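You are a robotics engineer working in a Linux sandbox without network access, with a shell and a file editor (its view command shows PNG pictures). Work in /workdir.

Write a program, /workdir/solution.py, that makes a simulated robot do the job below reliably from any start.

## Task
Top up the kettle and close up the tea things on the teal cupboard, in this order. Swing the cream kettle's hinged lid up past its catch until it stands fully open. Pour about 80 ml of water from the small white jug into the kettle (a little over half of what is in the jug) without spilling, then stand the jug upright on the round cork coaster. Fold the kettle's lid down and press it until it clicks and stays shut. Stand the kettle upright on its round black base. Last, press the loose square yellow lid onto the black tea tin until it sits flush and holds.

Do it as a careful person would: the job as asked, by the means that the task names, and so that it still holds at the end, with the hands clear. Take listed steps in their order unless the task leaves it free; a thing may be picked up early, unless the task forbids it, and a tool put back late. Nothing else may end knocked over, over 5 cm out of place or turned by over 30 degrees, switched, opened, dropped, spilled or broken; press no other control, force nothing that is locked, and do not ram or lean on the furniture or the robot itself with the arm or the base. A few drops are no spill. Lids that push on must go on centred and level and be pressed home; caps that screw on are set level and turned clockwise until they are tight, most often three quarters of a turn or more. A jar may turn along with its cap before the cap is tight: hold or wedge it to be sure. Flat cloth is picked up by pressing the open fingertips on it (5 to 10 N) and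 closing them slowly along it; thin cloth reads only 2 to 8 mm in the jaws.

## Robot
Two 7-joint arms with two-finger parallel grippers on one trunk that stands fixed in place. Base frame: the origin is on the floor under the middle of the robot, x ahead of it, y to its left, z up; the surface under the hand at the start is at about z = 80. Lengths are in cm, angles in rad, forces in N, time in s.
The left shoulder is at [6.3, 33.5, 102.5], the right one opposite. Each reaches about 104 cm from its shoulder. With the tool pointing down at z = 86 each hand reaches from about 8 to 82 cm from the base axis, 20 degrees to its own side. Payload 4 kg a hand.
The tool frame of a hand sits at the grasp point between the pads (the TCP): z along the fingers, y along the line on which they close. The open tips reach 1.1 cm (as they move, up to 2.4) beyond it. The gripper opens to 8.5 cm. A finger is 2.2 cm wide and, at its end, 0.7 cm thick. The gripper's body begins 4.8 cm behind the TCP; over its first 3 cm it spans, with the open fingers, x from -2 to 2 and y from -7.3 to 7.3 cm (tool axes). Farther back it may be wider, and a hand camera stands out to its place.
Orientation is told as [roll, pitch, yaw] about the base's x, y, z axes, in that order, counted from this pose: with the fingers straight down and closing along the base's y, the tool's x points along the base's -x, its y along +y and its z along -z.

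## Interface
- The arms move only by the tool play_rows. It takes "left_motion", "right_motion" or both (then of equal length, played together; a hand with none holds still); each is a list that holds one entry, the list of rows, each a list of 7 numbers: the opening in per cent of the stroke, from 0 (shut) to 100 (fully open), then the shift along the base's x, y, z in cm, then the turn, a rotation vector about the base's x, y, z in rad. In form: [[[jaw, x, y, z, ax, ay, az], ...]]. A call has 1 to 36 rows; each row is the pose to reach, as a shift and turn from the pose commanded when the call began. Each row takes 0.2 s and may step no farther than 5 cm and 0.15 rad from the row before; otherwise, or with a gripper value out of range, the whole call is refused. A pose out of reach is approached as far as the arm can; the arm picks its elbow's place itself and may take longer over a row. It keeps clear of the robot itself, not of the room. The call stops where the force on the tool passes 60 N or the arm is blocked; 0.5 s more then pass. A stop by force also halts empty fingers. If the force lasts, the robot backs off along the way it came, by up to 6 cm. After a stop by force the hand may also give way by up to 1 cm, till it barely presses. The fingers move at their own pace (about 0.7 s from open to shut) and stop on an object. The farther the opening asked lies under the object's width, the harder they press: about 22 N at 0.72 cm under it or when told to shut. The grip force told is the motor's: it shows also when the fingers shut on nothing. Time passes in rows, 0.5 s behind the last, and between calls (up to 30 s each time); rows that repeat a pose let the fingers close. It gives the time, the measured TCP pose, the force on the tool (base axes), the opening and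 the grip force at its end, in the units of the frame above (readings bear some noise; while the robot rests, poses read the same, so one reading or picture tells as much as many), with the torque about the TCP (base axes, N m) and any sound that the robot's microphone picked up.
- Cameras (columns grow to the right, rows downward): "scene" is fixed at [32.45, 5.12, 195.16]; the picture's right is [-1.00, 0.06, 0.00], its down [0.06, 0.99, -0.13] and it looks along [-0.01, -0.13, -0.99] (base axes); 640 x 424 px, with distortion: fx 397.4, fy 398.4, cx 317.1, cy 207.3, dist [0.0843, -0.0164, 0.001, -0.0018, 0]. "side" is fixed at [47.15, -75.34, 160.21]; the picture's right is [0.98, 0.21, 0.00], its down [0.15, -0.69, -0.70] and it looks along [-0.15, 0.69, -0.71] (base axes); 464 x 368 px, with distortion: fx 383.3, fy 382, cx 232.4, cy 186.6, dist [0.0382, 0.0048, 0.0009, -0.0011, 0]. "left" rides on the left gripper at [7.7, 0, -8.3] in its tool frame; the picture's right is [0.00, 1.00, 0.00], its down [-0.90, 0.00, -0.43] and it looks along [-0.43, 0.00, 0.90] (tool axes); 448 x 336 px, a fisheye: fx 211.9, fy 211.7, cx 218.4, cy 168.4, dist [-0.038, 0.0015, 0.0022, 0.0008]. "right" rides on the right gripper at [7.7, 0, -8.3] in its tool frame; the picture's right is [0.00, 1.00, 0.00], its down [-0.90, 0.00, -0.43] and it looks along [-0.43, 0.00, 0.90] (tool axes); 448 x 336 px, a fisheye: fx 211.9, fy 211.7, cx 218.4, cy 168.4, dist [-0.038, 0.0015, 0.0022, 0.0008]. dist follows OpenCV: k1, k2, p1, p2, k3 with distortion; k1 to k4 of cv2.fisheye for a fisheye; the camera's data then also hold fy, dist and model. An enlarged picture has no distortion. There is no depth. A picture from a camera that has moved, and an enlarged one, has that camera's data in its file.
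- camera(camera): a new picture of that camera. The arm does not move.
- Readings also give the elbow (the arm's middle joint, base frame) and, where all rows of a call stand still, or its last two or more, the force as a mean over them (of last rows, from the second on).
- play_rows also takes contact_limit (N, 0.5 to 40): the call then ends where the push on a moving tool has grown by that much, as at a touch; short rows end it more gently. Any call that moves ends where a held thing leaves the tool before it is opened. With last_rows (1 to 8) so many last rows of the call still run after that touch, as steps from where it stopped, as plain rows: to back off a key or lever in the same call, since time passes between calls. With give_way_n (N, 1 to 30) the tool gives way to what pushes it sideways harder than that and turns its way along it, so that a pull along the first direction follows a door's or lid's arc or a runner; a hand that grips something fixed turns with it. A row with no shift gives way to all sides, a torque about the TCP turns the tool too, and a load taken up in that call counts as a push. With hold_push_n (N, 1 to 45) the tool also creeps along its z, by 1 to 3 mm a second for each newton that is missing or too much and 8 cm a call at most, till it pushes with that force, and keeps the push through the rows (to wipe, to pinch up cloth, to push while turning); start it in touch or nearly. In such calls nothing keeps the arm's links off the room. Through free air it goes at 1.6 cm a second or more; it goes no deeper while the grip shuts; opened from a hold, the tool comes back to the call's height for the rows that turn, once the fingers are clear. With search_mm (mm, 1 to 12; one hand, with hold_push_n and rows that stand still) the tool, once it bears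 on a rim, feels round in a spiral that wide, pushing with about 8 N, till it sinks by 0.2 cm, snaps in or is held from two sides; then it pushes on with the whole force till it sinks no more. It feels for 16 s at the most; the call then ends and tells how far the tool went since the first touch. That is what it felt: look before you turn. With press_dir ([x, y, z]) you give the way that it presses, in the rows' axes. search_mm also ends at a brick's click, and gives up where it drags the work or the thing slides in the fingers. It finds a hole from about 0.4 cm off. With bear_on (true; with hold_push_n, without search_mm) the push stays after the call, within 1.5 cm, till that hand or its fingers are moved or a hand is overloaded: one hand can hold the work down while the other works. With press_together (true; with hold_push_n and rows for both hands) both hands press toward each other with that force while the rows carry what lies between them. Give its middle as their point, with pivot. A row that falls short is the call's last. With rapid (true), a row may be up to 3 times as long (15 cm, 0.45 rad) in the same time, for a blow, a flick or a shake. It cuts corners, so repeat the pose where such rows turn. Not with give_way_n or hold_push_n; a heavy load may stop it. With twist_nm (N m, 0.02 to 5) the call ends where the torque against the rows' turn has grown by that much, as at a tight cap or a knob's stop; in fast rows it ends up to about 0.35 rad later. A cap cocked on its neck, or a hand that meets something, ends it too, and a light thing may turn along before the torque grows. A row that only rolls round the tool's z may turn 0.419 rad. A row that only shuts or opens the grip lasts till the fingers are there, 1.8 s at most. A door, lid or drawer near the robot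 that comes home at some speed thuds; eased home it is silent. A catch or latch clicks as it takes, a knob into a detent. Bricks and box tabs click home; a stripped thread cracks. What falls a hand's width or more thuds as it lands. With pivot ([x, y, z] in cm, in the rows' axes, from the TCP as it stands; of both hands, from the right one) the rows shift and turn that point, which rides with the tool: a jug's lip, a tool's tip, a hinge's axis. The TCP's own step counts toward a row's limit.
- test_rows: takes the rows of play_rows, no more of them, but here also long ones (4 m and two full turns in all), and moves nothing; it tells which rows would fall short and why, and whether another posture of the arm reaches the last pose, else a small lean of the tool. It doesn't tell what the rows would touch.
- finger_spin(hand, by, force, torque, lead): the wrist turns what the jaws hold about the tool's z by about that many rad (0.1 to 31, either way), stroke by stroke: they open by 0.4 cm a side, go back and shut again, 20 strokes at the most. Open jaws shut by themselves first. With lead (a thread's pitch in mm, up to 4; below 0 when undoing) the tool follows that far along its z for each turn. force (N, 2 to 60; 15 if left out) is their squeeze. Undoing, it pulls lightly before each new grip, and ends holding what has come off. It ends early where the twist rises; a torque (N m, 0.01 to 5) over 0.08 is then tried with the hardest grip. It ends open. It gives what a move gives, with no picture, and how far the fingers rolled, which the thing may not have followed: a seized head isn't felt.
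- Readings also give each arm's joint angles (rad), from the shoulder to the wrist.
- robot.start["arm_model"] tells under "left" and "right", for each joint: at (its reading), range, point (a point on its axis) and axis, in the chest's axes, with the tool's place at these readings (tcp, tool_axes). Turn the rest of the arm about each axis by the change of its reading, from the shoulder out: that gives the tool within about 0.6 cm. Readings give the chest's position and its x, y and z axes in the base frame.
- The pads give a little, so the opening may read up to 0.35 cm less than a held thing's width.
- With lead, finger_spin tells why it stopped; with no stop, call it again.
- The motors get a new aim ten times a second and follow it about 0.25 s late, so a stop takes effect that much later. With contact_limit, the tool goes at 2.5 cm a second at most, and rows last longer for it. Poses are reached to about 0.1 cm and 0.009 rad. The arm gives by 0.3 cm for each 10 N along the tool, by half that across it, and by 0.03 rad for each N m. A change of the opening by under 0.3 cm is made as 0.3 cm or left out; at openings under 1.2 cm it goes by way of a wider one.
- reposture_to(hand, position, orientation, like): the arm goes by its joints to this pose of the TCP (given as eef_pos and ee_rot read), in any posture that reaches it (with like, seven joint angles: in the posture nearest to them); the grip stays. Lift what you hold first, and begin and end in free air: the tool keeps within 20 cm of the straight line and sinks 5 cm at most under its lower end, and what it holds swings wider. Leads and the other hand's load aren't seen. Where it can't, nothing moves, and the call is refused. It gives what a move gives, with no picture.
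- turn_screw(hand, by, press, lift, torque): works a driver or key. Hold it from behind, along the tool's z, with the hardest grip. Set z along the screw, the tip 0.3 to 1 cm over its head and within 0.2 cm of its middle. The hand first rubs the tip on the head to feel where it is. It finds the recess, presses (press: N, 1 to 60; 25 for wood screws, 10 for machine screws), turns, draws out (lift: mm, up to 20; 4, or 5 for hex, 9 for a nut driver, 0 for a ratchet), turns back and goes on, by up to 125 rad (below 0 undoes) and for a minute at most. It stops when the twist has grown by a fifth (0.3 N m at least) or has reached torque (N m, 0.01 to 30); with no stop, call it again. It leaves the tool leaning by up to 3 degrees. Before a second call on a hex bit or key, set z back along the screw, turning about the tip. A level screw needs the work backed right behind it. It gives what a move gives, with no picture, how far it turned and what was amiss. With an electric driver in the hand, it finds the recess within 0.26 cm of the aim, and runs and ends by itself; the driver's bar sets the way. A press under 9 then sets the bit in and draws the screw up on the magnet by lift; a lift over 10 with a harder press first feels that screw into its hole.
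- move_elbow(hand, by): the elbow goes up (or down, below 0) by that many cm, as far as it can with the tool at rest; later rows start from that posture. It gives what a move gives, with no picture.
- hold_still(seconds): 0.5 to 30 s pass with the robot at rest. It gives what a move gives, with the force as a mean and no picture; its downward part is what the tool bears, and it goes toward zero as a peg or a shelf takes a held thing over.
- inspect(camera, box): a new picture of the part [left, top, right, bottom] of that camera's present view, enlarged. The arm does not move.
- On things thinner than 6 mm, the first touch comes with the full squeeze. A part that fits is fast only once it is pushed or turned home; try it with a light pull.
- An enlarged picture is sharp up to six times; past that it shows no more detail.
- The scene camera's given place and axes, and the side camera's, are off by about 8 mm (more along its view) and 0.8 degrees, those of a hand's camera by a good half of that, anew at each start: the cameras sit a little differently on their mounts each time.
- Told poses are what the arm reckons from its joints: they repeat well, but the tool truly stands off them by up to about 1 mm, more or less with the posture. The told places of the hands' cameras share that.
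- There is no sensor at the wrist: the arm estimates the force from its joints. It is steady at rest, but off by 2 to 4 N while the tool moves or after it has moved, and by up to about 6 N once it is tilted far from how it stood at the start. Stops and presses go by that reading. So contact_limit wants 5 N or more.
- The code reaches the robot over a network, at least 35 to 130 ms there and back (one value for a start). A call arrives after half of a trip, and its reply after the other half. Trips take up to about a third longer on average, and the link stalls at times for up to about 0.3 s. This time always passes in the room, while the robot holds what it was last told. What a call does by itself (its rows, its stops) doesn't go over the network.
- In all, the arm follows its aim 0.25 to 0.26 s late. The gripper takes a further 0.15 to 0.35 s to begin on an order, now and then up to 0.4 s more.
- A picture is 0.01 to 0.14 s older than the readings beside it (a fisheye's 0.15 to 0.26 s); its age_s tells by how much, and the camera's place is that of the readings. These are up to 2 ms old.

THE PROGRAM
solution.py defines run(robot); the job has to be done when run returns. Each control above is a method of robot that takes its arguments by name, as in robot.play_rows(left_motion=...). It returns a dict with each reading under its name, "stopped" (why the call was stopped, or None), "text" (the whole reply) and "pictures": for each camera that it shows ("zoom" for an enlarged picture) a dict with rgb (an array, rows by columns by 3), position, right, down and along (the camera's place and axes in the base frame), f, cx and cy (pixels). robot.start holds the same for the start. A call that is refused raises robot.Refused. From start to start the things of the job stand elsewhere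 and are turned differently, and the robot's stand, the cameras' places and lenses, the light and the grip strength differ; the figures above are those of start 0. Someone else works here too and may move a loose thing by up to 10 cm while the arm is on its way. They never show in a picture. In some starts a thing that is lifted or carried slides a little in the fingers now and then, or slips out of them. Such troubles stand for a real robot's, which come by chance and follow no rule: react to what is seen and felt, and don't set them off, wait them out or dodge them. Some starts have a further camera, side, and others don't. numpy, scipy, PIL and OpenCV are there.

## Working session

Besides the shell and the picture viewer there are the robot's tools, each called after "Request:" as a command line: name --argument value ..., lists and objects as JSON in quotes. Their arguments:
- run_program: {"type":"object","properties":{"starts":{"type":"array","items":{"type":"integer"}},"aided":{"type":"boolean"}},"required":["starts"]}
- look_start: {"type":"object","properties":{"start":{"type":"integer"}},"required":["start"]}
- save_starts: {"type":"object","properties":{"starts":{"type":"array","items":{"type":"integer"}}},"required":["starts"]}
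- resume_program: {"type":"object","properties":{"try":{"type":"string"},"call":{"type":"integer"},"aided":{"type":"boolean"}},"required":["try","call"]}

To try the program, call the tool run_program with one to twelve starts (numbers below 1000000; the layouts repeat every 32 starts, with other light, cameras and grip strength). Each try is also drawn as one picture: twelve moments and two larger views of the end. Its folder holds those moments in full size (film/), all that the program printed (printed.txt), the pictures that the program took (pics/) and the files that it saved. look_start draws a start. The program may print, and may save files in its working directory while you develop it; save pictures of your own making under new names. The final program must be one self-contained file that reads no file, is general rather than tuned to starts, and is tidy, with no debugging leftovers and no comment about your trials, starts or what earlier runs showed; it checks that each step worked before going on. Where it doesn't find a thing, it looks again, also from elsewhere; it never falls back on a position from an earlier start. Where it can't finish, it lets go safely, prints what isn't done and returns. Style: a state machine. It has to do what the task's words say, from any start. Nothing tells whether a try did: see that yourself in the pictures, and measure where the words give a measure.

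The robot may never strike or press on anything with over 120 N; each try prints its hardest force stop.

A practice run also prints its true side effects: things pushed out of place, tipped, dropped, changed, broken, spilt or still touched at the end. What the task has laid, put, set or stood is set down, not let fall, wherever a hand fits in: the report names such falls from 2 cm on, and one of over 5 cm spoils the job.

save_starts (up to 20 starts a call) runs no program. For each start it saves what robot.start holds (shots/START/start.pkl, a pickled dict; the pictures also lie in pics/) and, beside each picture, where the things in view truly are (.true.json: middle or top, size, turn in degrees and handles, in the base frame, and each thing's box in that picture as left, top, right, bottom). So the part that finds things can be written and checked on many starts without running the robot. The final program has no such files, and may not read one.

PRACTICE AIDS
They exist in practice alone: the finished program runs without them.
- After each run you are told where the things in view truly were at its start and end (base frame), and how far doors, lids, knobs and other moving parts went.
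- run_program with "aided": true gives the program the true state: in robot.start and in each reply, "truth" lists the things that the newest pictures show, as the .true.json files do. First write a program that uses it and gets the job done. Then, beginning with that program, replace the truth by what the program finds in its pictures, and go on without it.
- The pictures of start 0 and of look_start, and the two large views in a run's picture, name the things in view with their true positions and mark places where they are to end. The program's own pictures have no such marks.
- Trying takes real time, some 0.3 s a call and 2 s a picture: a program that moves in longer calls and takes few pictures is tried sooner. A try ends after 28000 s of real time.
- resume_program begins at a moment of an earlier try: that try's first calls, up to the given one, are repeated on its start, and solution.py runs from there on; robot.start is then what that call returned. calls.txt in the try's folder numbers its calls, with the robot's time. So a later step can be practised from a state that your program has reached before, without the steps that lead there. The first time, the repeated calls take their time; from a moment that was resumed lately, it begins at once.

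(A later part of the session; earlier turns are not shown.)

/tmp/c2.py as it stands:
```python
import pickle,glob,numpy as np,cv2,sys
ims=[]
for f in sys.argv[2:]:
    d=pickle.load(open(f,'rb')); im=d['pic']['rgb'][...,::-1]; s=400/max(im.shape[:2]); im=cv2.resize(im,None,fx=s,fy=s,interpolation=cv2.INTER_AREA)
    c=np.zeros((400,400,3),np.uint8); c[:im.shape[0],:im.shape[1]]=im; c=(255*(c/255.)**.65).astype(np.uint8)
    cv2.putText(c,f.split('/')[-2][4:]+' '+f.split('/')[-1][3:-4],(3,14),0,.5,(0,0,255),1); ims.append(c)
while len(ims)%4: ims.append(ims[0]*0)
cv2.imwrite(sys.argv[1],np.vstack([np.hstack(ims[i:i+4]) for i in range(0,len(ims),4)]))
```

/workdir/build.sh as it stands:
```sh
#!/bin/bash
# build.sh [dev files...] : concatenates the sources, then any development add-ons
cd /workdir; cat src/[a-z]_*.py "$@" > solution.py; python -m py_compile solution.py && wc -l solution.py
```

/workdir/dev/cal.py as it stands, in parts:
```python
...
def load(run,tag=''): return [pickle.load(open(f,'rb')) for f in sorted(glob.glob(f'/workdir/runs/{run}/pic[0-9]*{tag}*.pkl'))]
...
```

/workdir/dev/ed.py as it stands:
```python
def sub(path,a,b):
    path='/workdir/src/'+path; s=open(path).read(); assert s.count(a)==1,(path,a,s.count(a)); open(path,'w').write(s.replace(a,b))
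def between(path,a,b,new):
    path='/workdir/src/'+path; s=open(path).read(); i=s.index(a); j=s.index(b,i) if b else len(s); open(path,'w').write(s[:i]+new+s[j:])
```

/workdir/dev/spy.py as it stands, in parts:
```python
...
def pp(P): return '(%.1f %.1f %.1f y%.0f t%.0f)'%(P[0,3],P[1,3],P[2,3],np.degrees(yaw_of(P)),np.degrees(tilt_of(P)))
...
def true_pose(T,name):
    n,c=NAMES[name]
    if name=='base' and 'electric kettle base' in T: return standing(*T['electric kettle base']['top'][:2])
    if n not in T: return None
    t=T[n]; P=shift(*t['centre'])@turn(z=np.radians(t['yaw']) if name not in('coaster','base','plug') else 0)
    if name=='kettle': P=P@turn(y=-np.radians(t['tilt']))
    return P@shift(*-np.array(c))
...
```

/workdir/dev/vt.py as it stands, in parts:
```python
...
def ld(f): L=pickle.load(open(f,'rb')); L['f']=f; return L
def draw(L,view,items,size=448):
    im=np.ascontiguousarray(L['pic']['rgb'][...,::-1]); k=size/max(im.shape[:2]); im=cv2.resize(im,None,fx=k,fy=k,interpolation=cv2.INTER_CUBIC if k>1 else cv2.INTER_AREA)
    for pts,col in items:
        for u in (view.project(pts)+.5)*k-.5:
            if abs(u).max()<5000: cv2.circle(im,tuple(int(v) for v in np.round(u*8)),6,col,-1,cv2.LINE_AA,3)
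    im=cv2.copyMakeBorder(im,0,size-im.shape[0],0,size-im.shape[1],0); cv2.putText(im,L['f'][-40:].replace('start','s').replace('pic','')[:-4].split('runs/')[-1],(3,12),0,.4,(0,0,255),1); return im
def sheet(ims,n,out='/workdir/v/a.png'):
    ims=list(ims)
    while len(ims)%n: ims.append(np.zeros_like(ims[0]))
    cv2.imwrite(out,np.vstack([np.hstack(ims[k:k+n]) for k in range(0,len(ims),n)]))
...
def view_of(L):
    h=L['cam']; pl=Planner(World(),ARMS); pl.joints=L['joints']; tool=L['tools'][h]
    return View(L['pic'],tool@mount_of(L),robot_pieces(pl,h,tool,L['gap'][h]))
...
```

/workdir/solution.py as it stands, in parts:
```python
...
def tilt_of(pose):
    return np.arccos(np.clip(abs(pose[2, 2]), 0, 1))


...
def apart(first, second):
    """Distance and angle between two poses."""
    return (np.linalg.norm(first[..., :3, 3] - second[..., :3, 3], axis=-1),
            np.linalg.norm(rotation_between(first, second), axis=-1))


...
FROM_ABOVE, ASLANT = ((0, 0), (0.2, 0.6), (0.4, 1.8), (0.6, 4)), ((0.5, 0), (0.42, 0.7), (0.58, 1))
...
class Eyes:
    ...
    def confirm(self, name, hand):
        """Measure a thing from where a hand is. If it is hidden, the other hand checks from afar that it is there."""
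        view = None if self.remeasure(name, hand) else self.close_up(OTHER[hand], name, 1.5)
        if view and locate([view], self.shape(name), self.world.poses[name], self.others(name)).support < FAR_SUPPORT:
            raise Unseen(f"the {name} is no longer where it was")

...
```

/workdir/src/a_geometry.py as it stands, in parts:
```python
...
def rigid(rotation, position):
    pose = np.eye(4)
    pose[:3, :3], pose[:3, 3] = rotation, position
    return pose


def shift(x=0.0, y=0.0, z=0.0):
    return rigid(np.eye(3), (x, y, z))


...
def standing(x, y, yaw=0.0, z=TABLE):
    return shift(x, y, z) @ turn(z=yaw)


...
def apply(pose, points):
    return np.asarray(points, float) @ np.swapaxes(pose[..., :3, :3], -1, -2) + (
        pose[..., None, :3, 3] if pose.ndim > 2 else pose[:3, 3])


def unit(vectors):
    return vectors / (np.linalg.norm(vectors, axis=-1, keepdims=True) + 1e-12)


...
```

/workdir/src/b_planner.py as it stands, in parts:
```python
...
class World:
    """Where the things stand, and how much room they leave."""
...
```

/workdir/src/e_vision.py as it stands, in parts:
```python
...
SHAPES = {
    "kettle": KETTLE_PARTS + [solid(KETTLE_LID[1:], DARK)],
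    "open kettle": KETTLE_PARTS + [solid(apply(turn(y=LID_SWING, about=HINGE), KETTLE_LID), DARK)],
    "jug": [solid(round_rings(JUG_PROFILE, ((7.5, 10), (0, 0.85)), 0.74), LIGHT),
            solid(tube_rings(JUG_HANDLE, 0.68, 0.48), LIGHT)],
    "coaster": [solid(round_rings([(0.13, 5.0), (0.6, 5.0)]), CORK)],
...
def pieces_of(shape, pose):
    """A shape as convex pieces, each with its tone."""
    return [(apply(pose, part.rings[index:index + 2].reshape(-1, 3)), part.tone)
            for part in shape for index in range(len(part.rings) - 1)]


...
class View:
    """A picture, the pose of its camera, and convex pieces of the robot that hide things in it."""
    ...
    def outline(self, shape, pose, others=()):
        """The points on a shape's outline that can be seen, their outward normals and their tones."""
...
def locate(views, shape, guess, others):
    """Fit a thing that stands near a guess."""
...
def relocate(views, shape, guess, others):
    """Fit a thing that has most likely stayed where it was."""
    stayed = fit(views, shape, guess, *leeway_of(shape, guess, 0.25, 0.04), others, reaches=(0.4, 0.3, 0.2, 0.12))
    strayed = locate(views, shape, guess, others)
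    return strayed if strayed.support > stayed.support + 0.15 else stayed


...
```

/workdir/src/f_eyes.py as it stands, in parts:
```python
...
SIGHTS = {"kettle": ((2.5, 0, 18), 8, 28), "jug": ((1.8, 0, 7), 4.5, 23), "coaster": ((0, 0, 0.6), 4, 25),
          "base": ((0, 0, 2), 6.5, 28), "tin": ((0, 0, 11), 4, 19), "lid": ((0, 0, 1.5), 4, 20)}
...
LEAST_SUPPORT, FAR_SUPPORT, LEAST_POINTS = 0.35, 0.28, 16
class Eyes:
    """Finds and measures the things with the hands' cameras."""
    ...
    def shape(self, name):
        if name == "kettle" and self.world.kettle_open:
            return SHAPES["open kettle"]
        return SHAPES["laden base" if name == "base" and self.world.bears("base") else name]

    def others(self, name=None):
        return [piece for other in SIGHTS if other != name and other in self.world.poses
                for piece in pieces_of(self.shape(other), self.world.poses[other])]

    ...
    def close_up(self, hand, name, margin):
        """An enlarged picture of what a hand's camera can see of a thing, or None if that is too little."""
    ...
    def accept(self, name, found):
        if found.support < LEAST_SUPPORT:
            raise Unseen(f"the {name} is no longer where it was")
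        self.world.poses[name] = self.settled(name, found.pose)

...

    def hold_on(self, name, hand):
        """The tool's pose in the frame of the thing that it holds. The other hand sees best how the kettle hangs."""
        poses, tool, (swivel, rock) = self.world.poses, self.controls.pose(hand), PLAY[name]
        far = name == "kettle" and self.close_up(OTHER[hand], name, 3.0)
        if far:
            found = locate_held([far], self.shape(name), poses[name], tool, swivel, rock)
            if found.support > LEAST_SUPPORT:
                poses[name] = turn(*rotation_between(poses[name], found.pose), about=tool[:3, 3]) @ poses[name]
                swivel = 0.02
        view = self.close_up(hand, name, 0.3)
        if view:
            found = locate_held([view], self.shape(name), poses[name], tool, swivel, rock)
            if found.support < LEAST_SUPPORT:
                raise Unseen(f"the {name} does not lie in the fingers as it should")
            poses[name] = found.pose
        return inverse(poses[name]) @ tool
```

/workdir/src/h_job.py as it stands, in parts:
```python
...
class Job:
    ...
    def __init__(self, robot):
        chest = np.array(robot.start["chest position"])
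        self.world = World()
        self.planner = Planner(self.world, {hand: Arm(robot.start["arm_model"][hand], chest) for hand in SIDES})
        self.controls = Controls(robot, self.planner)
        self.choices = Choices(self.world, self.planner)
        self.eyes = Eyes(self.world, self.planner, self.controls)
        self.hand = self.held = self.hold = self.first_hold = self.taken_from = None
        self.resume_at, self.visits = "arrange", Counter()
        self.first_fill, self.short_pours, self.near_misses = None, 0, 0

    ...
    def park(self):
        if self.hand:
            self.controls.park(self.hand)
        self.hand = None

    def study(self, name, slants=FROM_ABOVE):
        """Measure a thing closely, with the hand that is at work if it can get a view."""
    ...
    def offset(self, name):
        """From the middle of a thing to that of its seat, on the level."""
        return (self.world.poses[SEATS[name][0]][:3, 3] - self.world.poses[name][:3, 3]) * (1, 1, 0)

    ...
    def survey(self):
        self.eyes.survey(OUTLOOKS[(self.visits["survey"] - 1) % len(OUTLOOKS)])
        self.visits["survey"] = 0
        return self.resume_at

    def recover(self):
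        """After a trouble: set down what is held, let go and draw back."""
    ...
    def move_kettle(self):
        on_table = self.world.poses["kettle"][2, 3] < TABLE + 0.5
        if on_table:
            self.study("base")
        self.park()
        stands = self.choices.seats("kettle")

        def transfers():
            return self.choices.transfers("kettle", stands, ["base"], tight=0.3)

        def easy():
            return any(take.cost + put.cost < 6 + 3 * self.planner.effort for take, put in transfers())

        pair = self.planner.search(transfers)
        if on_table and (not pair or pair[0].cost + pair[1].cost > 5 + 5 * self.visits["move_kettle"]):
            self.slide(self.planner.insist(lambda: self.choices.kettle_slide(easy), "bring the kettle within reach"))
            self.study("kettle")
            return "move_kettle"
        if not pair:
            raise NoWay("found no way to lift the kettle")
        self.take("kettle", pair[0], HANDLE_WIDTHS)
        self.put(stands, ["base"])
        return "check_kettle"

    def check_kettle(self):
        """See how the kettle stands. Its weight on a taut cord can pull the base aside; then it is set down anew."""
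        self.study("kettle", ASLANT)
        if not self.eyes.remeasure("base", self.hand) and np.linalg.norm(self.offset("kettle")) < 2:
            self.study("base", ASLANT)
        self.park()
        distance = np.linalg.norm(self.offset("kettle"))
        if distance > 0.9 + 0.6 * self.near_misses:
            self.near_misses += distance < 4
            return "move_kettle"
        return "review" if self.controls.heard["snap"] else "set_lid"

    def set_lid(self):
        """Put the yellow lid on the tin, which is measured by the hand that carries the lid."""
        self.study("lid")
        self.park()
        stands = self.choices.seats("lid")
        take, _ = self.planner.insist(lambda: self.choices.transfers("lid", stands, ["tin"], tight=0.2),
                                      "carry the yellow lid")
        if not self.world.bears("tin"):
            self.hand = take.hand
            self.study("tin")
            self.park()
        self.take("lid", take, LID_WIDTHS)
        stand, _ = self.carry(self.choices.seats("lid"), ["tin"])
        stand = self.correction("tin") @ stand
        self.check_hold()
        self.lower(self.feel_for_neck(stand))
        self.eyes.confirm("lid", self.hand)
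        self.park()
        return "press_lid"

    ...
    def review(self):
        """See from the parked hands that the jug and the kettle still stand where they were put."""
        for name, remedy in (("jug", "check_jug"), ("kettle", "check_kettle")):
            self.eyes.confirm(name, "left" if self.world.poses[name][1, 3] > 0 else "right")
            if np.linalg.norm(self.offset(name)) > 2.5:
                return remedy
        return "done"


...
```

Request:
resume_program --try "039_start104" --call 108 --aided true

```text
start 104: the program ran to its end; ended at 330 s after 43 calls; force stops 0; side effects: none; picture: runs/050_start104/film.png
truly, at the start (base frame, cm): kettle lid middle [54.8, -17.6, 99.9], turned to -0.0 degrees (shut 0.0, open 82.0); milk jug middle [44.5, 5.3, 85.0], turned 58.0 degrees; kettle middle [56.4, -19.9, 89.8], turned -56.0 degrees; coaster middle [31.2, 15.9, 80.3], turned 175.0 degrees; electric kettle base top [54.9, -44.0, 81.9], turned 168.0 degrees; tea tin middle [58.5, 12.3, 85.6], turned 99.0 degrees; lid middle [46.0, 22.0, 80.9], turned 0.0 degrees; teaspoon middle [35.0, 32.0, 80.7], turned 10.0 degrees
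truly, at the end (base frame, cm): kettle lid middle [56.7, -46.2, 101.9], turned to -0.0 degrees (shut 0.0, open 82.0); milk jug middle [30.2, 17.7, 85.6], turned 117.0 degrees; kettle middle [56.5, -42.8, 92.0], turned 90.0 degrees; coaster middle [31.2, 15.9, 80.3], turned 175.0 degrees; electric kettle base top [57.5, -48.0, 81.7], turned -171.0 degrees; tea tin middle [58.5, 12.3, 85.6], turned 99.0 degrees; kettle plug middle [66.8, -51.0, 98.0], turned -90.0 degrees; kettle cord middle [56.5, -52.3, 86.9]; teaspoon middle [35.0, 32.0, 80.7], turned 10.0 degrees; teapot middle [39.6, 70.0, 91.9], turned 0.0 degrees; dial middle [57.0, 33.0, 84.8], turned to 0.0 degrees (shut 0.0, open 355.0); kitchen timer middle [57.0, 33.0, 81.7], turned -90.0 degrees; kettle base middle [57.5, -48.0, 81.1], turned 99.0 degrees; lid middle [46.0, 22.0, 80.9], turned 0.0 degrees; kettle switch middle [66.0, -40.0, 84.3], turned to 0.0 degrees (shut 0.0, open 14.0)
truly, parts that move: kettle lid turns from 0 (shut) to 82 (open) degrees: -0 at the start, -0 to 82 on the way, -0 at the end; dial turns from 0 (shut) to 355 (open) degrees: 0 at the start, 0 to 0 on the way, 0 at the end; kettle switch turns from 0 (shut) to 14 (open) degrees: -0 at the start, -0 to -0 on the way, 0 at the end; left tea cupboard door turns from 0 (shut) to 108 (open) degrees: 0 at the start, 0 to 0 on the way, 0 at the end
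Done: the kettle's lid clicked shut and the tin's lid snapped home
```

```bash
cd /workdir && cut -c1-170 runs/050_start104/log.txt; python /tmp/c2.py /tmp/m.png $(ls runs/049_start112/pic0*.pkl | tail -5 | head -4) $(ls runs/050_start104/pic0*.pkl | tail -5| head -4)
```

```text
move_kettle call 0 t247
   000 r study_base (54.9 -43.6 80.0 y30 t0) s0.58/48 err [0.03 0.41 0.  ] y0 true tilt 2
   001 r correction_kettle (54.5 -17.1 80.0 y-56 t0) s0.73/83 err [ 0.    0.21 -0.  ] y-1 true tilt 0
   003 r held_kettle (56.3 -19.7 87.6 y-57 t32) moved 0.6/1 gap 2.37 s0.75/70+0.78/66 err [-0.12  0.35  0.19] y-1 true tilt 31
   005 r held_kettle (55.0 -34.4 87.3 y90 t32) moved 0.3/1 gap 2.37 s0.77/69 err [ 0.08 -0.04  0.22] y-1 true tilt 32
stand (54.9 -43.6 81.7 y90 t0) 0
  f [-1.5  0.2 -8.2] [('kettle', [54.9, -32.5, 93.2], 90.0, 9), ('kettle base', [55.1, -44.1, 81.4], 74.0, 2)]
  f [0.4 4.2 0.5] [('kettle', [55.0, -34.6, 92.7], 91.0, 6), ('kettle base', [55.4, -44.8, 81.4], 78.0, 2)]
  f [2.8 1.  0.4] [('kettle', [55.2, -38.4, 92.2], 92.0, 1), ('kettle base', [56.3, -45.4, 81.6], 95.0, 4)]
  f [1.1 6.1 8.7] [('kettle', [54.8, -40.2, 92.1], 90.0, 4), ('kettle base', [55.9, -45.8, 81.1], 99.0, 0)]
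  f [-6.8  8.  17.4] [('kettle', [55.5, -41.8, 92.0], 90.0, 3), ('kettle base', [56.4, -47.0, 81.1], 99.0, 0)]
  f [-8.5  5.3 23.6] [('kettle', [56.7, -42.9, 92.0], 90.0, 4), ('kettle base', [57.5, -48.0, 81.1], 99.0, 0)]
     ~ 30 stopped in row 7 (right hand): the force on the tool changed by as much as was asked; the commanded pose now lies on the row's line, as far along as the tool go
check_kettle call 32 t314
   012 r study_kettle (56.3 -45.4 82.0 y90 t3) s0.74/157 err [ 0.05  0.05 -0.1 ] y0 true tilt 3
   014 r study_base (57.6 -48.0 80.0 y30 t0) s0.69/29 err [ 0.14 -0.04  0.  ] y0 true tilt 0
```

View /tmp/m.png

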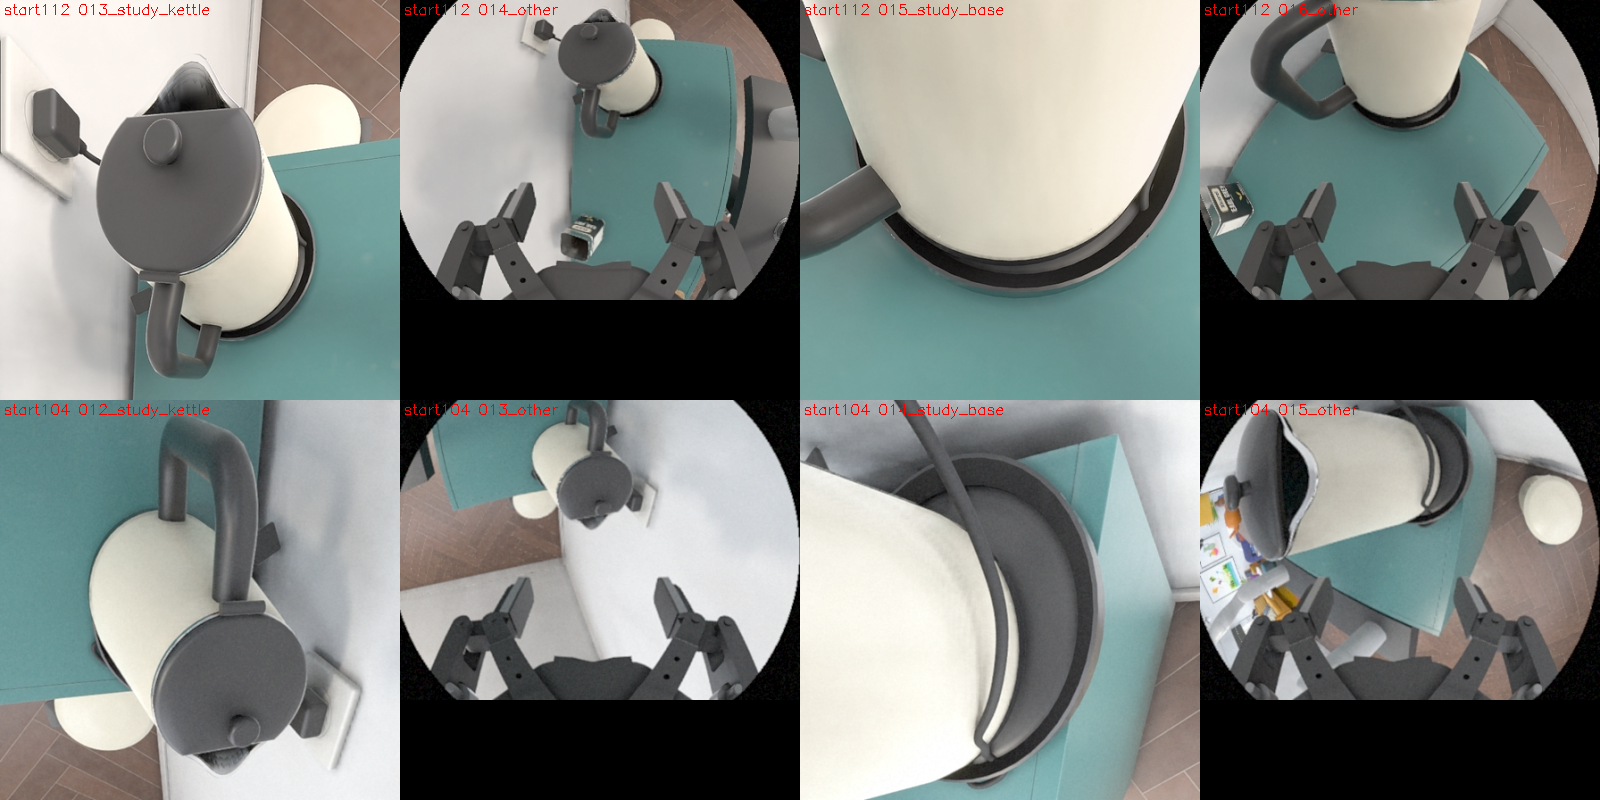

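```bash
cd /workdir && ./build.sh && cat dev/lidrep.py dev/vt.py dev/regress.py; cat runs/047_start178/pics/227_zoom.json
```

```text
1784 solution.py
exec(open('/workdir/dev/vt.py').read())
import json
from PIL import Image
def replay(run,ref,hand,tin,first,last):
    L=[x for x in map(ld,sorted(glob.glob(f'runs/{ref}/pic*finger.pkl'))) if x['cam']==hand][0]
    cam=lambda p: rigid(np.array([p['right'],p['down'],p['along']]).T,p['position'])
    told=inverse(L['tools'][hand])@cam(L['pic'])
    S=pickle.load(open(sorted(glob.glob(f'runs/{ref}/state*.pkl'))[-1],'rb')); mount=S['mounts'][hand]
    hold=None; ims=[]
    for f in sorted(glob.glob(f'runs/{run}/pics/*_zoom.json')):
        n=int(os.path.basename(f)[:3])
        if not first<=n<=last: continue
        p=json.load(open(f)); p['rgb']=np.array(Image.open(f[:-4]+'png').convert('RGB'))
        tool=cam(p)@inverse(told); tool[:3,:3]=Rotation.from_matrix(tool[:3,:3]).as_matrix()
        v=View(p,tool@mount,[apply(tool,c) for c in hand_outline(8.16)])
        if hold is None: print(n,pp(tool),'tool')
        yield n,tool,v,p
if __name__=='__main__':
    for n,tool,v,p in replay('041_start165','042_start165','left',None,182,215): pass
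# offline vision test helpers
import sys,os,glob,pickle,time
import numpy as np, cv2
np.set_printoptions(precision=2,suppress=True,linewidth=200)
exec(''.join(open(f).read() for f in sorted(glob.glob('/workdir/src/[a-h]_*.py'))))
_a=open('/workdir/dev/spy.py').read(); exec(_a[_a.index('def pp('):_a.index('#END_TRUTH')])
_s=pickle.load(open(glob.glob('/workdir/shots/*/start.pkl')[0],'rb'))
ARMS={h:Arm(_s['arm_model'][h],np.array(_s['chest position'])) for h in SIDES}
def ld(f): L=pickle.load(open(f,'rb')); L['f']=f; return L
def draw(L,view,items,size=448):
    im=np.ascontiguousarray(L['pic']['rgb'][...,::-1]); k=size/max(im.shape[:2]); im=cv2.resize(im,None,fx=k,fy=k,interpolation=cv2.INTER_CUBIC if k>1 else cv2.INTER_AREA)
    for pts,col in items:
        for u in (view.project(pts)+.5)*k-.5:
            if abs(u).max()<5000: cv2.circle(im,tuple(int(v) for v in np.round(u*8)),6,col,-1,cv2.LINE_AA,3)
    im=cv2.copyMakeBorder(im,0,size-im.shape[0],0,size-im.shape[1],0); cv2.putText(im,L['f'][-40:].replace('start','s').replace('pic','')[:-4].split('runs/')[-1],(3,12),0,.4,(0,0,255),1); return im
def sheet(ims,n,out='/workdir/v/a.png'):
    ims=list(ims)
    while len(ims)%n: ims.append(np.zeros_like(ims[0]))
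    cv2.imwrite(out,np.vstack([np.hstack(ims[k:k+n]) for k in range(0,len(ims),n)]))
MOUNTS=pickle.load(open('/workdir/v/mounts.pkl','rb')) if os.path.exists('/workdir/v/mounts.pkl') else {}
def mount_of(L):
    if L.get('mount') is not None: return L['mount']
    d=os.path.dirname(L['f']); k=(os.path.basename(d),L['cam'])
    if k not in MOUNTS:
        l=[x for x in map(ld,sorted(glob.glob(d+'/pic*finger.pkl'))) if x['cam']==L['cam']]; tool=l[0]['tools'][L['cam']]
        MOUNTS[k]=fit_mount([View(x['pic'],tool@CAMERA_MOUNT) for x in l],tool,CAMERA_MOUNT)
    return MOUNTS[k]
def view_of(L):
    h=L['cam']; pl=Planner(World(),ARMS); pl.joints=L['joints']; tool=L['tools'][h]
    return View(L['pic'],tool@mount_of(L),robot_pieces(pl,h,tool,L['gap'][h]))
def others_of(L,name):
    out=[]
    for n in('kettle','jug','coaster','base','lid','tin'):
        P=true_pose(L['truth'],n)
        if n!=name and P is not None: out+=pieces_of(SHAPES['open kettle' if n=='kettle' and L['open'] else n],P)
    return out
def files(pat,runs='02[013]_*'):
    fs=sorted(glob.glob(f'/workdir/runs/{runs}/pic*_{pat}.pkl'))
    return [f for f in fs if not('023_start74' in f and int(f.split('pic')[-1][:3])>24)]
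class Dummy:
    class Refused(Exception): pass
def job_at(path):
    S=pickle.load(open('/workdir/runs/'+path,'rb')); R=Dummy(); R.start={**_s,**S['readings']}; job=Job(R)
    vars(job).update(S['job']); vars(job.world).update(S['world']); job.eyes.mounts,job.eyes.lenses=S['mounts'],S['lenses']; job.controls.openings,job.controls.heard=S['openings'],S['heard']
    for h in SIDES: job.planner.joints[h]=np.array(R.start[h+'_joint angles'])
    return job
exec(open('/workdir/dev/vt.py').read())
want=sys.argv[1].split(','); seen=set()
for d in sorted(glob.glob('runs/03[5689]_*')+glob.glob('runs/04[02]_*'))[::-1]:
    lay=int(d.split('start')[1])%32
    for f in sorted(glob.glob(d+'/state*.pkl')):
        st=pickle.load(open(f,'rb'))['state']
        if st not in want or (lay,st) in seen: continue
        job=job_at(f[5:]); P,C,W=job.planner,job.choices,job.world; W.wall-=.25
        if st=='set_lid' and d.startswith('runs/040'): continue
        seen.add((lay,st))
        for h in SIDES: P.joints[h]=np.array(HOME_POSTURE)
        t=time.time(); out='NONE'
        for e in (1,2,3):
            if st=='set_lid':
                r=P.search(lambda:C.transfers('lid',C.seats('lid'),['tin'],tight=.2),[e])
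                if r: out='e%d cost %.1f %s room %.2f tin %.1f y%.0f'%(e,r[0].cost+r[1].cost,r[0].hand[0],P.hand_room(np.array(r[1].poses),8.5,None,['tin'],['lid']).min(),W.wall-W.poses['tin'][0,3],np.degrees(yaw_of(W.poses['tin']))%90)
            if st=='press_lid':
                r=P.search(lambda:C.either_hand(press_options(apply(W.poses['lid'],(0,0,1.8))),0,touch=['lid','tin'],tight=.2),[e])
                if r: out='e%d cost %.1f'%(e,r.cost)
            if st=='take_jug':
                r=P.search(lambda:C.pouring_take(tight=.4),[e])
                if r: out='e%d cost %.1f'%(e,r.cost)
            if st=='close_lid':
                r=P.search(lambda:C.swings(False,tight=.3),[e])
                if r: out='e%d cost %.1f'%(e,r.cost)
            if st=='move_kettle':
                r=P.search(lambda:C.transfers('kettle',C.seats('kettle'),['base'],tight=.3),[e])
                if r: out='e%d cost %.1f'%(e,r[0].cost+r[1].cost)
            if r: break
        print(lay,st,out,flush=True)
{"position": [51.07, -27.07, 124.21], "right": [0.9389, 0.0563, 0.3395], "down": [-0.2055, -0.6996, 0.6843], "along": [0.276, -0.7124, -0.6453], "f": 648.7, "cx": 390.7, "cy": 687.2, "age_s": 0.166}
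```

```bash
cd /workdir && cat > dev/base178.py <<'E'
exec(open('/workdir/dev/vt.py').read())
import json
from PIL import Image
def V(n,run='047_start178'):
    f=f'runs/{run}/pics/{n:03d}_zoom.json'; p=json.load(open(f)); p['rgb']=np.array(Image.open(f[:-4]+'png').convert('RGB'))
    P=rigid(np.array([p['right'],p['down'],p['along']]).T,p['position']); P[:3,:3]=Rotation.from_matrix(P[:3,:3]).as_matrix()
    return View(p,P),dict(pic=p,f=f'{n}.pkl')
if __name__=='__main__':
  ims=[]
  for a,b,yaw in((226,227,75),(246,247,75),(311,312,75),(335,336,-90),(359,360,-71)):
    v,L=V(a); ks=[locate([v],SHAPES['kettle'],standing(x,y,np.radians(w),82.5),[]) for x,y in((60,-39),(62,-40),(63,-42)) for w in (yaw-15,yaw,yaw+15)]
    k=max(ks,key=merit); O=pieces_of(SHAPES['kettle'],k.pose)
    ims.append(draw(L,v,[(apply(k.pose,v.outline(SHAPES['kettle'],k.pose)[0]),(0,0,255))],320))
    v2,L2=V(b); print(a,'kettle',pp(k.pose),'%.2f'%k.support,'eye',v.eye)
    it=[]
    for g,col in(((60,-39),(0,0,255)),((62,-41),(0,255,0)),((64,-42),(255,0,0))):
        r=locate([v2],SHAPES['laden base'],standing(*g),O); r2=locate([v,v2],SHAPES['laden base'],standing(*g),O); print('   ',g,pp(r.pose),'%.2f/%d'%r[1:],' both',pp(r2.pose),'%.2f/%d'%r2[1:])
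        it.append((apply(r.pose,v2.outline(SHAPES['laden base'],r.pose,O)[0]),col))
    ims.append(draw(L2,v2,it,320))
  sheet(ims,4,'/tmp/m.png')
E
python dev/base178.py
```

```text
226 kettle (60.4 -39.3 82.3 y79 t1) 0.71 eye [ 51.07 -27.07 124.22]
    (60, -39) (60.7 -38.9 80.0 y-0 t0) 0.05/23  both (61.3 -41.7 80.0 y-0 t0) 1.00/13
    (62, -41) (61.3 -41.7 80.0 y0 t0) 1.00/6  both (61.3 -41.7 80.0 y-0 t0) 1.00/13
    (64, -42) (61.3 -41.8 80.0 y0 t0) 1.00/6  both (61.3 -41.7 80.0 y-0 t0) 1.00/13
246 kettle (60.7 -39.4 82.6 y79 t0) 0.73 eye [ 47.81 -36.97 124.99]
    (60, -39) (61.8 -42.0 80.0 y0 t0) 1.00/8  both (61.8 -41.9 80.0 y0 t0) 0.79/24
    (62, -41) (61.8 -42.0 80.0 y0 t0) 1.00/8  both (61.8 -41.9 80.0 y0 t0) 0.79/24
    (64, -42) (61.9 -42.0 80.0 y0 t0) 1.00/8  both (61.8 -42.0 80.0 y0 t0) 0.79/24
311 kettle (60.7 -39.3 82.5 y79 t1) 0.70 eye [ 47.8  -36.92 125.05]
    (60, -39) (61.8 -41.9 80.0 y0 t0) 1.00/9  both (61.8 -41.9 80.0 y0 t0) 0.80/25
    (62, -41) (61.8 -42.0 80.0 y0 t0) 1.00/9  both (61.8 -41.9 80.0 y0 t0) 0.79/24
    (64, -42) (61.8 -42.0 80.0 y0 t0) 1.00/9  both (61.8 -41.9 80.0 y0 t0) 0.79/24
335 kettle (63.3 -40.5 82.9 y-80 t9) 0.88 eye [ 52.47 -35.26 124.26]
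    (60, -39) (63.4 -42.8 80.0 y0 t0) 0.80/10  both (63.4 -42.8 80.0 y0 t0) 0.81/19
    (62, -41) (63.4 -42.8 80.0 y0 t0) 0.80/10  both (63.4 -42.8 80.0 y0 t0) 0.81/19
    (64, -42) (63.4 -42.8 80.0 y0 t0) 0.80/10  both (63.4 -42.8 80.0 y0 t0) 0.81/19
359 kettle (64.2 -39.9 82.7 y-71 t7) 0.75 eye [ 54.64 -54.56 124.27]
    (60, -39) (59.7 -40.6 80.0 y0 t0) 0.08/17  both (60.2 -41.4 80.0 y-0 t0) 0.09/46
    (62, -41) (63.8 -42.2 80.0 y0 t0) 0.69/24  both (63.8 -42.2 80.0 y0 t0) 0.71/48
    (64, -42) (63.8 -42.2 80.0 y0 t0) 0.69/24  both (63.8 -42.2 80.0 y0 t0) 0.69/48
```

View /tmp/m.png

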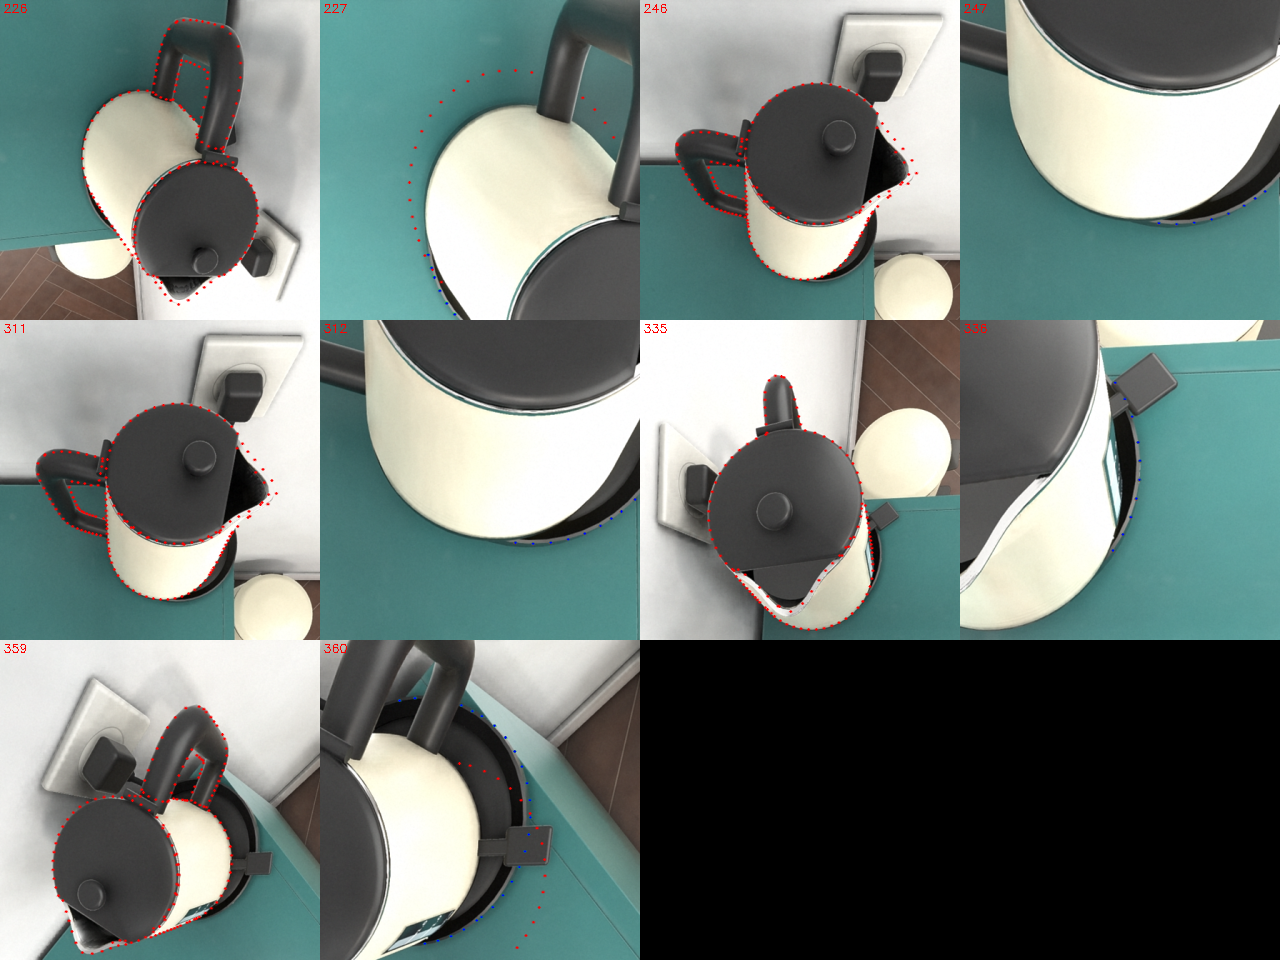

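```bash
cd /workdir && cat dev/ed.py && python - <<'E'
exec(open('dev/ed.py').read())
sub('f_eyes.py','''    def hold_on(self, name, hand):''','''    def find_base(self, hand):
        """Measure the base from where a hand has seen the kettle on it, and tell whether it was found.

        The kettle's weight on a taut cord can have pulled the base toward the plug.
        """
        poses, views = self.world.poses, [view for view in (self.last_view, self.close_up(hand, "base", 1.5)) if view]
        toward = unit((poses["plug"] - poses["base"])[:2, 3])
        for pull in (0, 2.5):
            found = relocate(views, self.shape("base"), shift(*pull * toward) @ poses["base"], self.others("base"))
            if found.support > LEAST_SUPPORT and found.count >= LEAST_POINTS / 2:
                self.accept("base", found)
                return True
        return False

    def hold_on(self, name, hand):''')
E
cat > dev/basetest.py <<'E'
exec(open('/workdir/dev/vt.py').read())
for d in sorted(glob.glob('runs/03[345689]_*')+glob.glob('runs/04[02]_*')):
    fs=sorted(glob.glob(d+'/pic*.pkl'))
    for a,b in zip(fs,fs[1:]):
        if not(a.endswith('study_kettle.pkl') and b.endswith('confirm_base.pkl')): continue
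        A,B=ld(a),ld(b)
        if B['poses']['kettle'][2,3]<80.5: continue
        W=World(); W.poses=dict(B['poses']); W.kettle_open=False
        if 'plug' not in W.poses: continue
        W.poses={k:v for k,v in W.poses.items() if k in SIGHTS or k=='plug'}
        E=Eyes(W,None,None); E.last_view=view_of(A); vb=view_of(B) if A['cam']==B['cam'] else None
        E.close_up=lambda *x:vb
        got=[]; E.accept=lambda n,f:got.append(f)
        T=true_pose(B['truth'],'base'); old=W.poses['base']; ok=E.find_base('right')
        print(d[5:],b[-20:-17],'pulled %.1f'%np.linalg.norm((T-old)[:2,3]),('err %.2f s%.2f/%d'%(np.linalg.norm((got[0].pose-T)[:2,3]),*got[0][1:])) if ok else 'NOT FOUND', '' if vb else 'one view')
E
python dev/basetest.py
```

```text
def sub(path,a,b):
    path='/workdir/src/'+path; s=open(path).read(); assert s.count(a)==1,(path,a,s.count(a)); open(path,'w').write(s.replace(a,b))
def between(path,a,b,new):
    path='/workdir/src/'+path; s=open(path).read(); i=s.index(a); j=s.index(b,i) if b else len(s); open(path,'w').write(s[:i]+new+s[j:])
033_start72 007 pulled 1.6 err 0.23 s0.84/40 
033_start72 013 pulled 0.6 err 0.24 s0.68/50 
034_start82 023 pulled 3.1 err 0.11 s0.62/35 
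034_start82 031 pulled 1.5 err 0.18 s1.00/8 one view
034_start82 037 pulled 1.6 err 0.20 s1.00/9 one view
034_start82 043 pulled 1.5 err 0.20 s1.00/8 one view
034_start82 049 pulled 1.6 err 0.21 s1.00/9 one view
035_start100 036 pulled 0.2 err 0.14 s0.73/26 one view
035_start101 039 pulled 0.2 err 0.24 s0.96/52 
035_start102 039 pulled 0.3 err 0.41 s0.78/41 
035_start103 036 pulled 0.3 err 0.08 s0.72/45 
035_start105 033 pulled 0.2 err 0.22 s0.76/50 
035_start107 039 pulled 0.3 err 0.24 s0.67/51 
035_start96 036 pulled 0.2 err 0.08 s0.76/21 one view
035_start97 039 pulled 0.3 err 0.26 s0.63/48 
036_start109 040 pulled 0.3 err 0.33 s0.72/41 
036_start110 033 pulled 0.2 err 0.23 s0.80/50 
036_start111 035 pulled 0.2 err 0.17 s0.93/48 
036_start113 037 pulled 0.8 err 0.17 s0.81/52 
036_start115 039 pulled 0.2 err 0.26 s0.78/40 
036_start116 043 pulled 0.2 err 0.20 s0.84/40 
036_start117 035 pulled 0.1 err 0.17 s0.84/25 one view
036_start118 040 pulled 0.1 err 0.12 s0.70/23 one view
038_start110 033 pulled 0.2 err 0.21 s0.79/49 
038_start119 036 pulled 0.1 err 0.04 s0.73/52 
038_start120 048 pulled 0.0 err 0.11 s0.65/44 
038_start121 045 pulled 0.2 err 0.17 s0.62/24 one view
038_start122 037 pulled 0.1 err 0.12 s0.71/41 
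038_start123 050 pulled 0.2 err 0.11 s0.71/48 
038_start124 036 pulled 0.1 err 0.11 s0.71/49 
038_start125 039 pulled 0.2 err 0.15 s0.75/39 
038_start126 038 pulled 0.1 err 0.12 s0.78/41 
038_start127 036 pulled 0.2 err 0.12 s0.75/24 one view
039_start104 036 pulled 2.9 err 0.20 s0.80/45 
039_start106 036 pulled 1.3 err 0.20 s0.81/47 
039_start112 036 pulled 1.4 err 0.12 s0.85/33 
039_start114 041 pulled 2.4 err 0.28 s1.00/11 
039_start114 047 pulled 1.6 err 0.14 s0.76/29 
039_start121 036 pulled 0.1 err 0.20 s0.64/25 one view
039_start99 035 pulled 0.3 err 0.18 s0.74/41 
040_start128 069 pulled 0.1 err 0.21 s0.93/39 
040_start129 064 pulled 0.2 err 0.19 s0.92/35 
040_start130 069 pulled 0.2 err 0.21 s0.74/42 
040_start132 062 pulled 0.2 err 0.13 s0.74/23 one view
040_start132 068 pulled 0.2 err 0.14 s0.76/51 
040_start133 045 pulled 0.1 err 0.03 s0.86/50 
040_start134 065 pulled 0.1 err 0.15 s0.76/42 
042_start165 039 pulled 0.2 err 0.02 s0.71/49 
042_start169 057 pulled 0.2 err 0.25 s0.69/52 
```

```bash
cd /workdir && python - <<'E'
exec(open('dev/ed.py').read())
between('h_job.py','    def check_kettle(self):','    def set_lid(self):','''    def check_kettle(self):
        """See how the kettle stands, and set it down anew if it is off the middle of its base.

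        Each time that it bears on a taut cord it pulls the base aside, so the farther that has gone, the less is asked.
        """
        self.study("kettle", ASLANT)
        if not self.eyes.find_base(self.hand) and np.linalg.norm(self.offset("kettle")) < 2:
            self.study("base", ASLANT)
        self.park()
        distance, lean = np.linalg.norm(self.offset("kettle")), tilt_of(self.world.poses["kettle"])
        pulled = min(5, apart(self.world.poses["base"], self.bare_base)[0])
        if distance > 0.9 + 0.6 * self.near_misses + 0.25 * pulled:
            self.near_misses += distance < 4
            return "move_kettle"
        print(f"The kettle stands {distance:.1f} cm off the middle of its base and leans by {np.degrees(lean):.0f} deg")
        return "review" if self.controls.heard["snap"] else "set_lid"

''')
sub('h_job.py','''        if on_table:
            self.study("base")
''','''        if on_table:
            self.study("base")
            self.bare_base = self.world.poses["base"]
''')
sub('h_job.py','''        self.hand = self.held = self.hold = self.first_hold = self.taken_from = None
''','''        self.hand = self.held = self.hold = self.first_hold = self.taken_from = self.bare_base = None
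''')
sub('h_job.py','''        self.visits["survey"] = 0
''','''        self.visits["survey"] = 0
        if self.bare_base is None:
            self.bare_base = self.world.poses["base"]
''')
sub('h_job.py','''            self.eyes.confirm(name, "left" if self.world.poses[name][1, 3] > 0 else "right")
            if np.linalg.norm(self.offset(name)) > 2.5:
''','''            before = self.world.poses[name]
            self.eyes.confirm(name, "left" if before[1, 3] > 0 else "right")
            if apart(before, self.world.poses[name])[0] > 2:
''')
from PIL import Image
M=Image.new('RGB',(1280,1600))
for i,n in enumerate((170,172,175,180)):
    M.paste(Image.open(f'runs/047_start{n}/film.png').crop((0,600,1280,1000)),(0,400*i))
M.save('/tmp/m.png')
E
./build.sh; awk 'length>120' solution.py
```

```text
1807 solution.py
```

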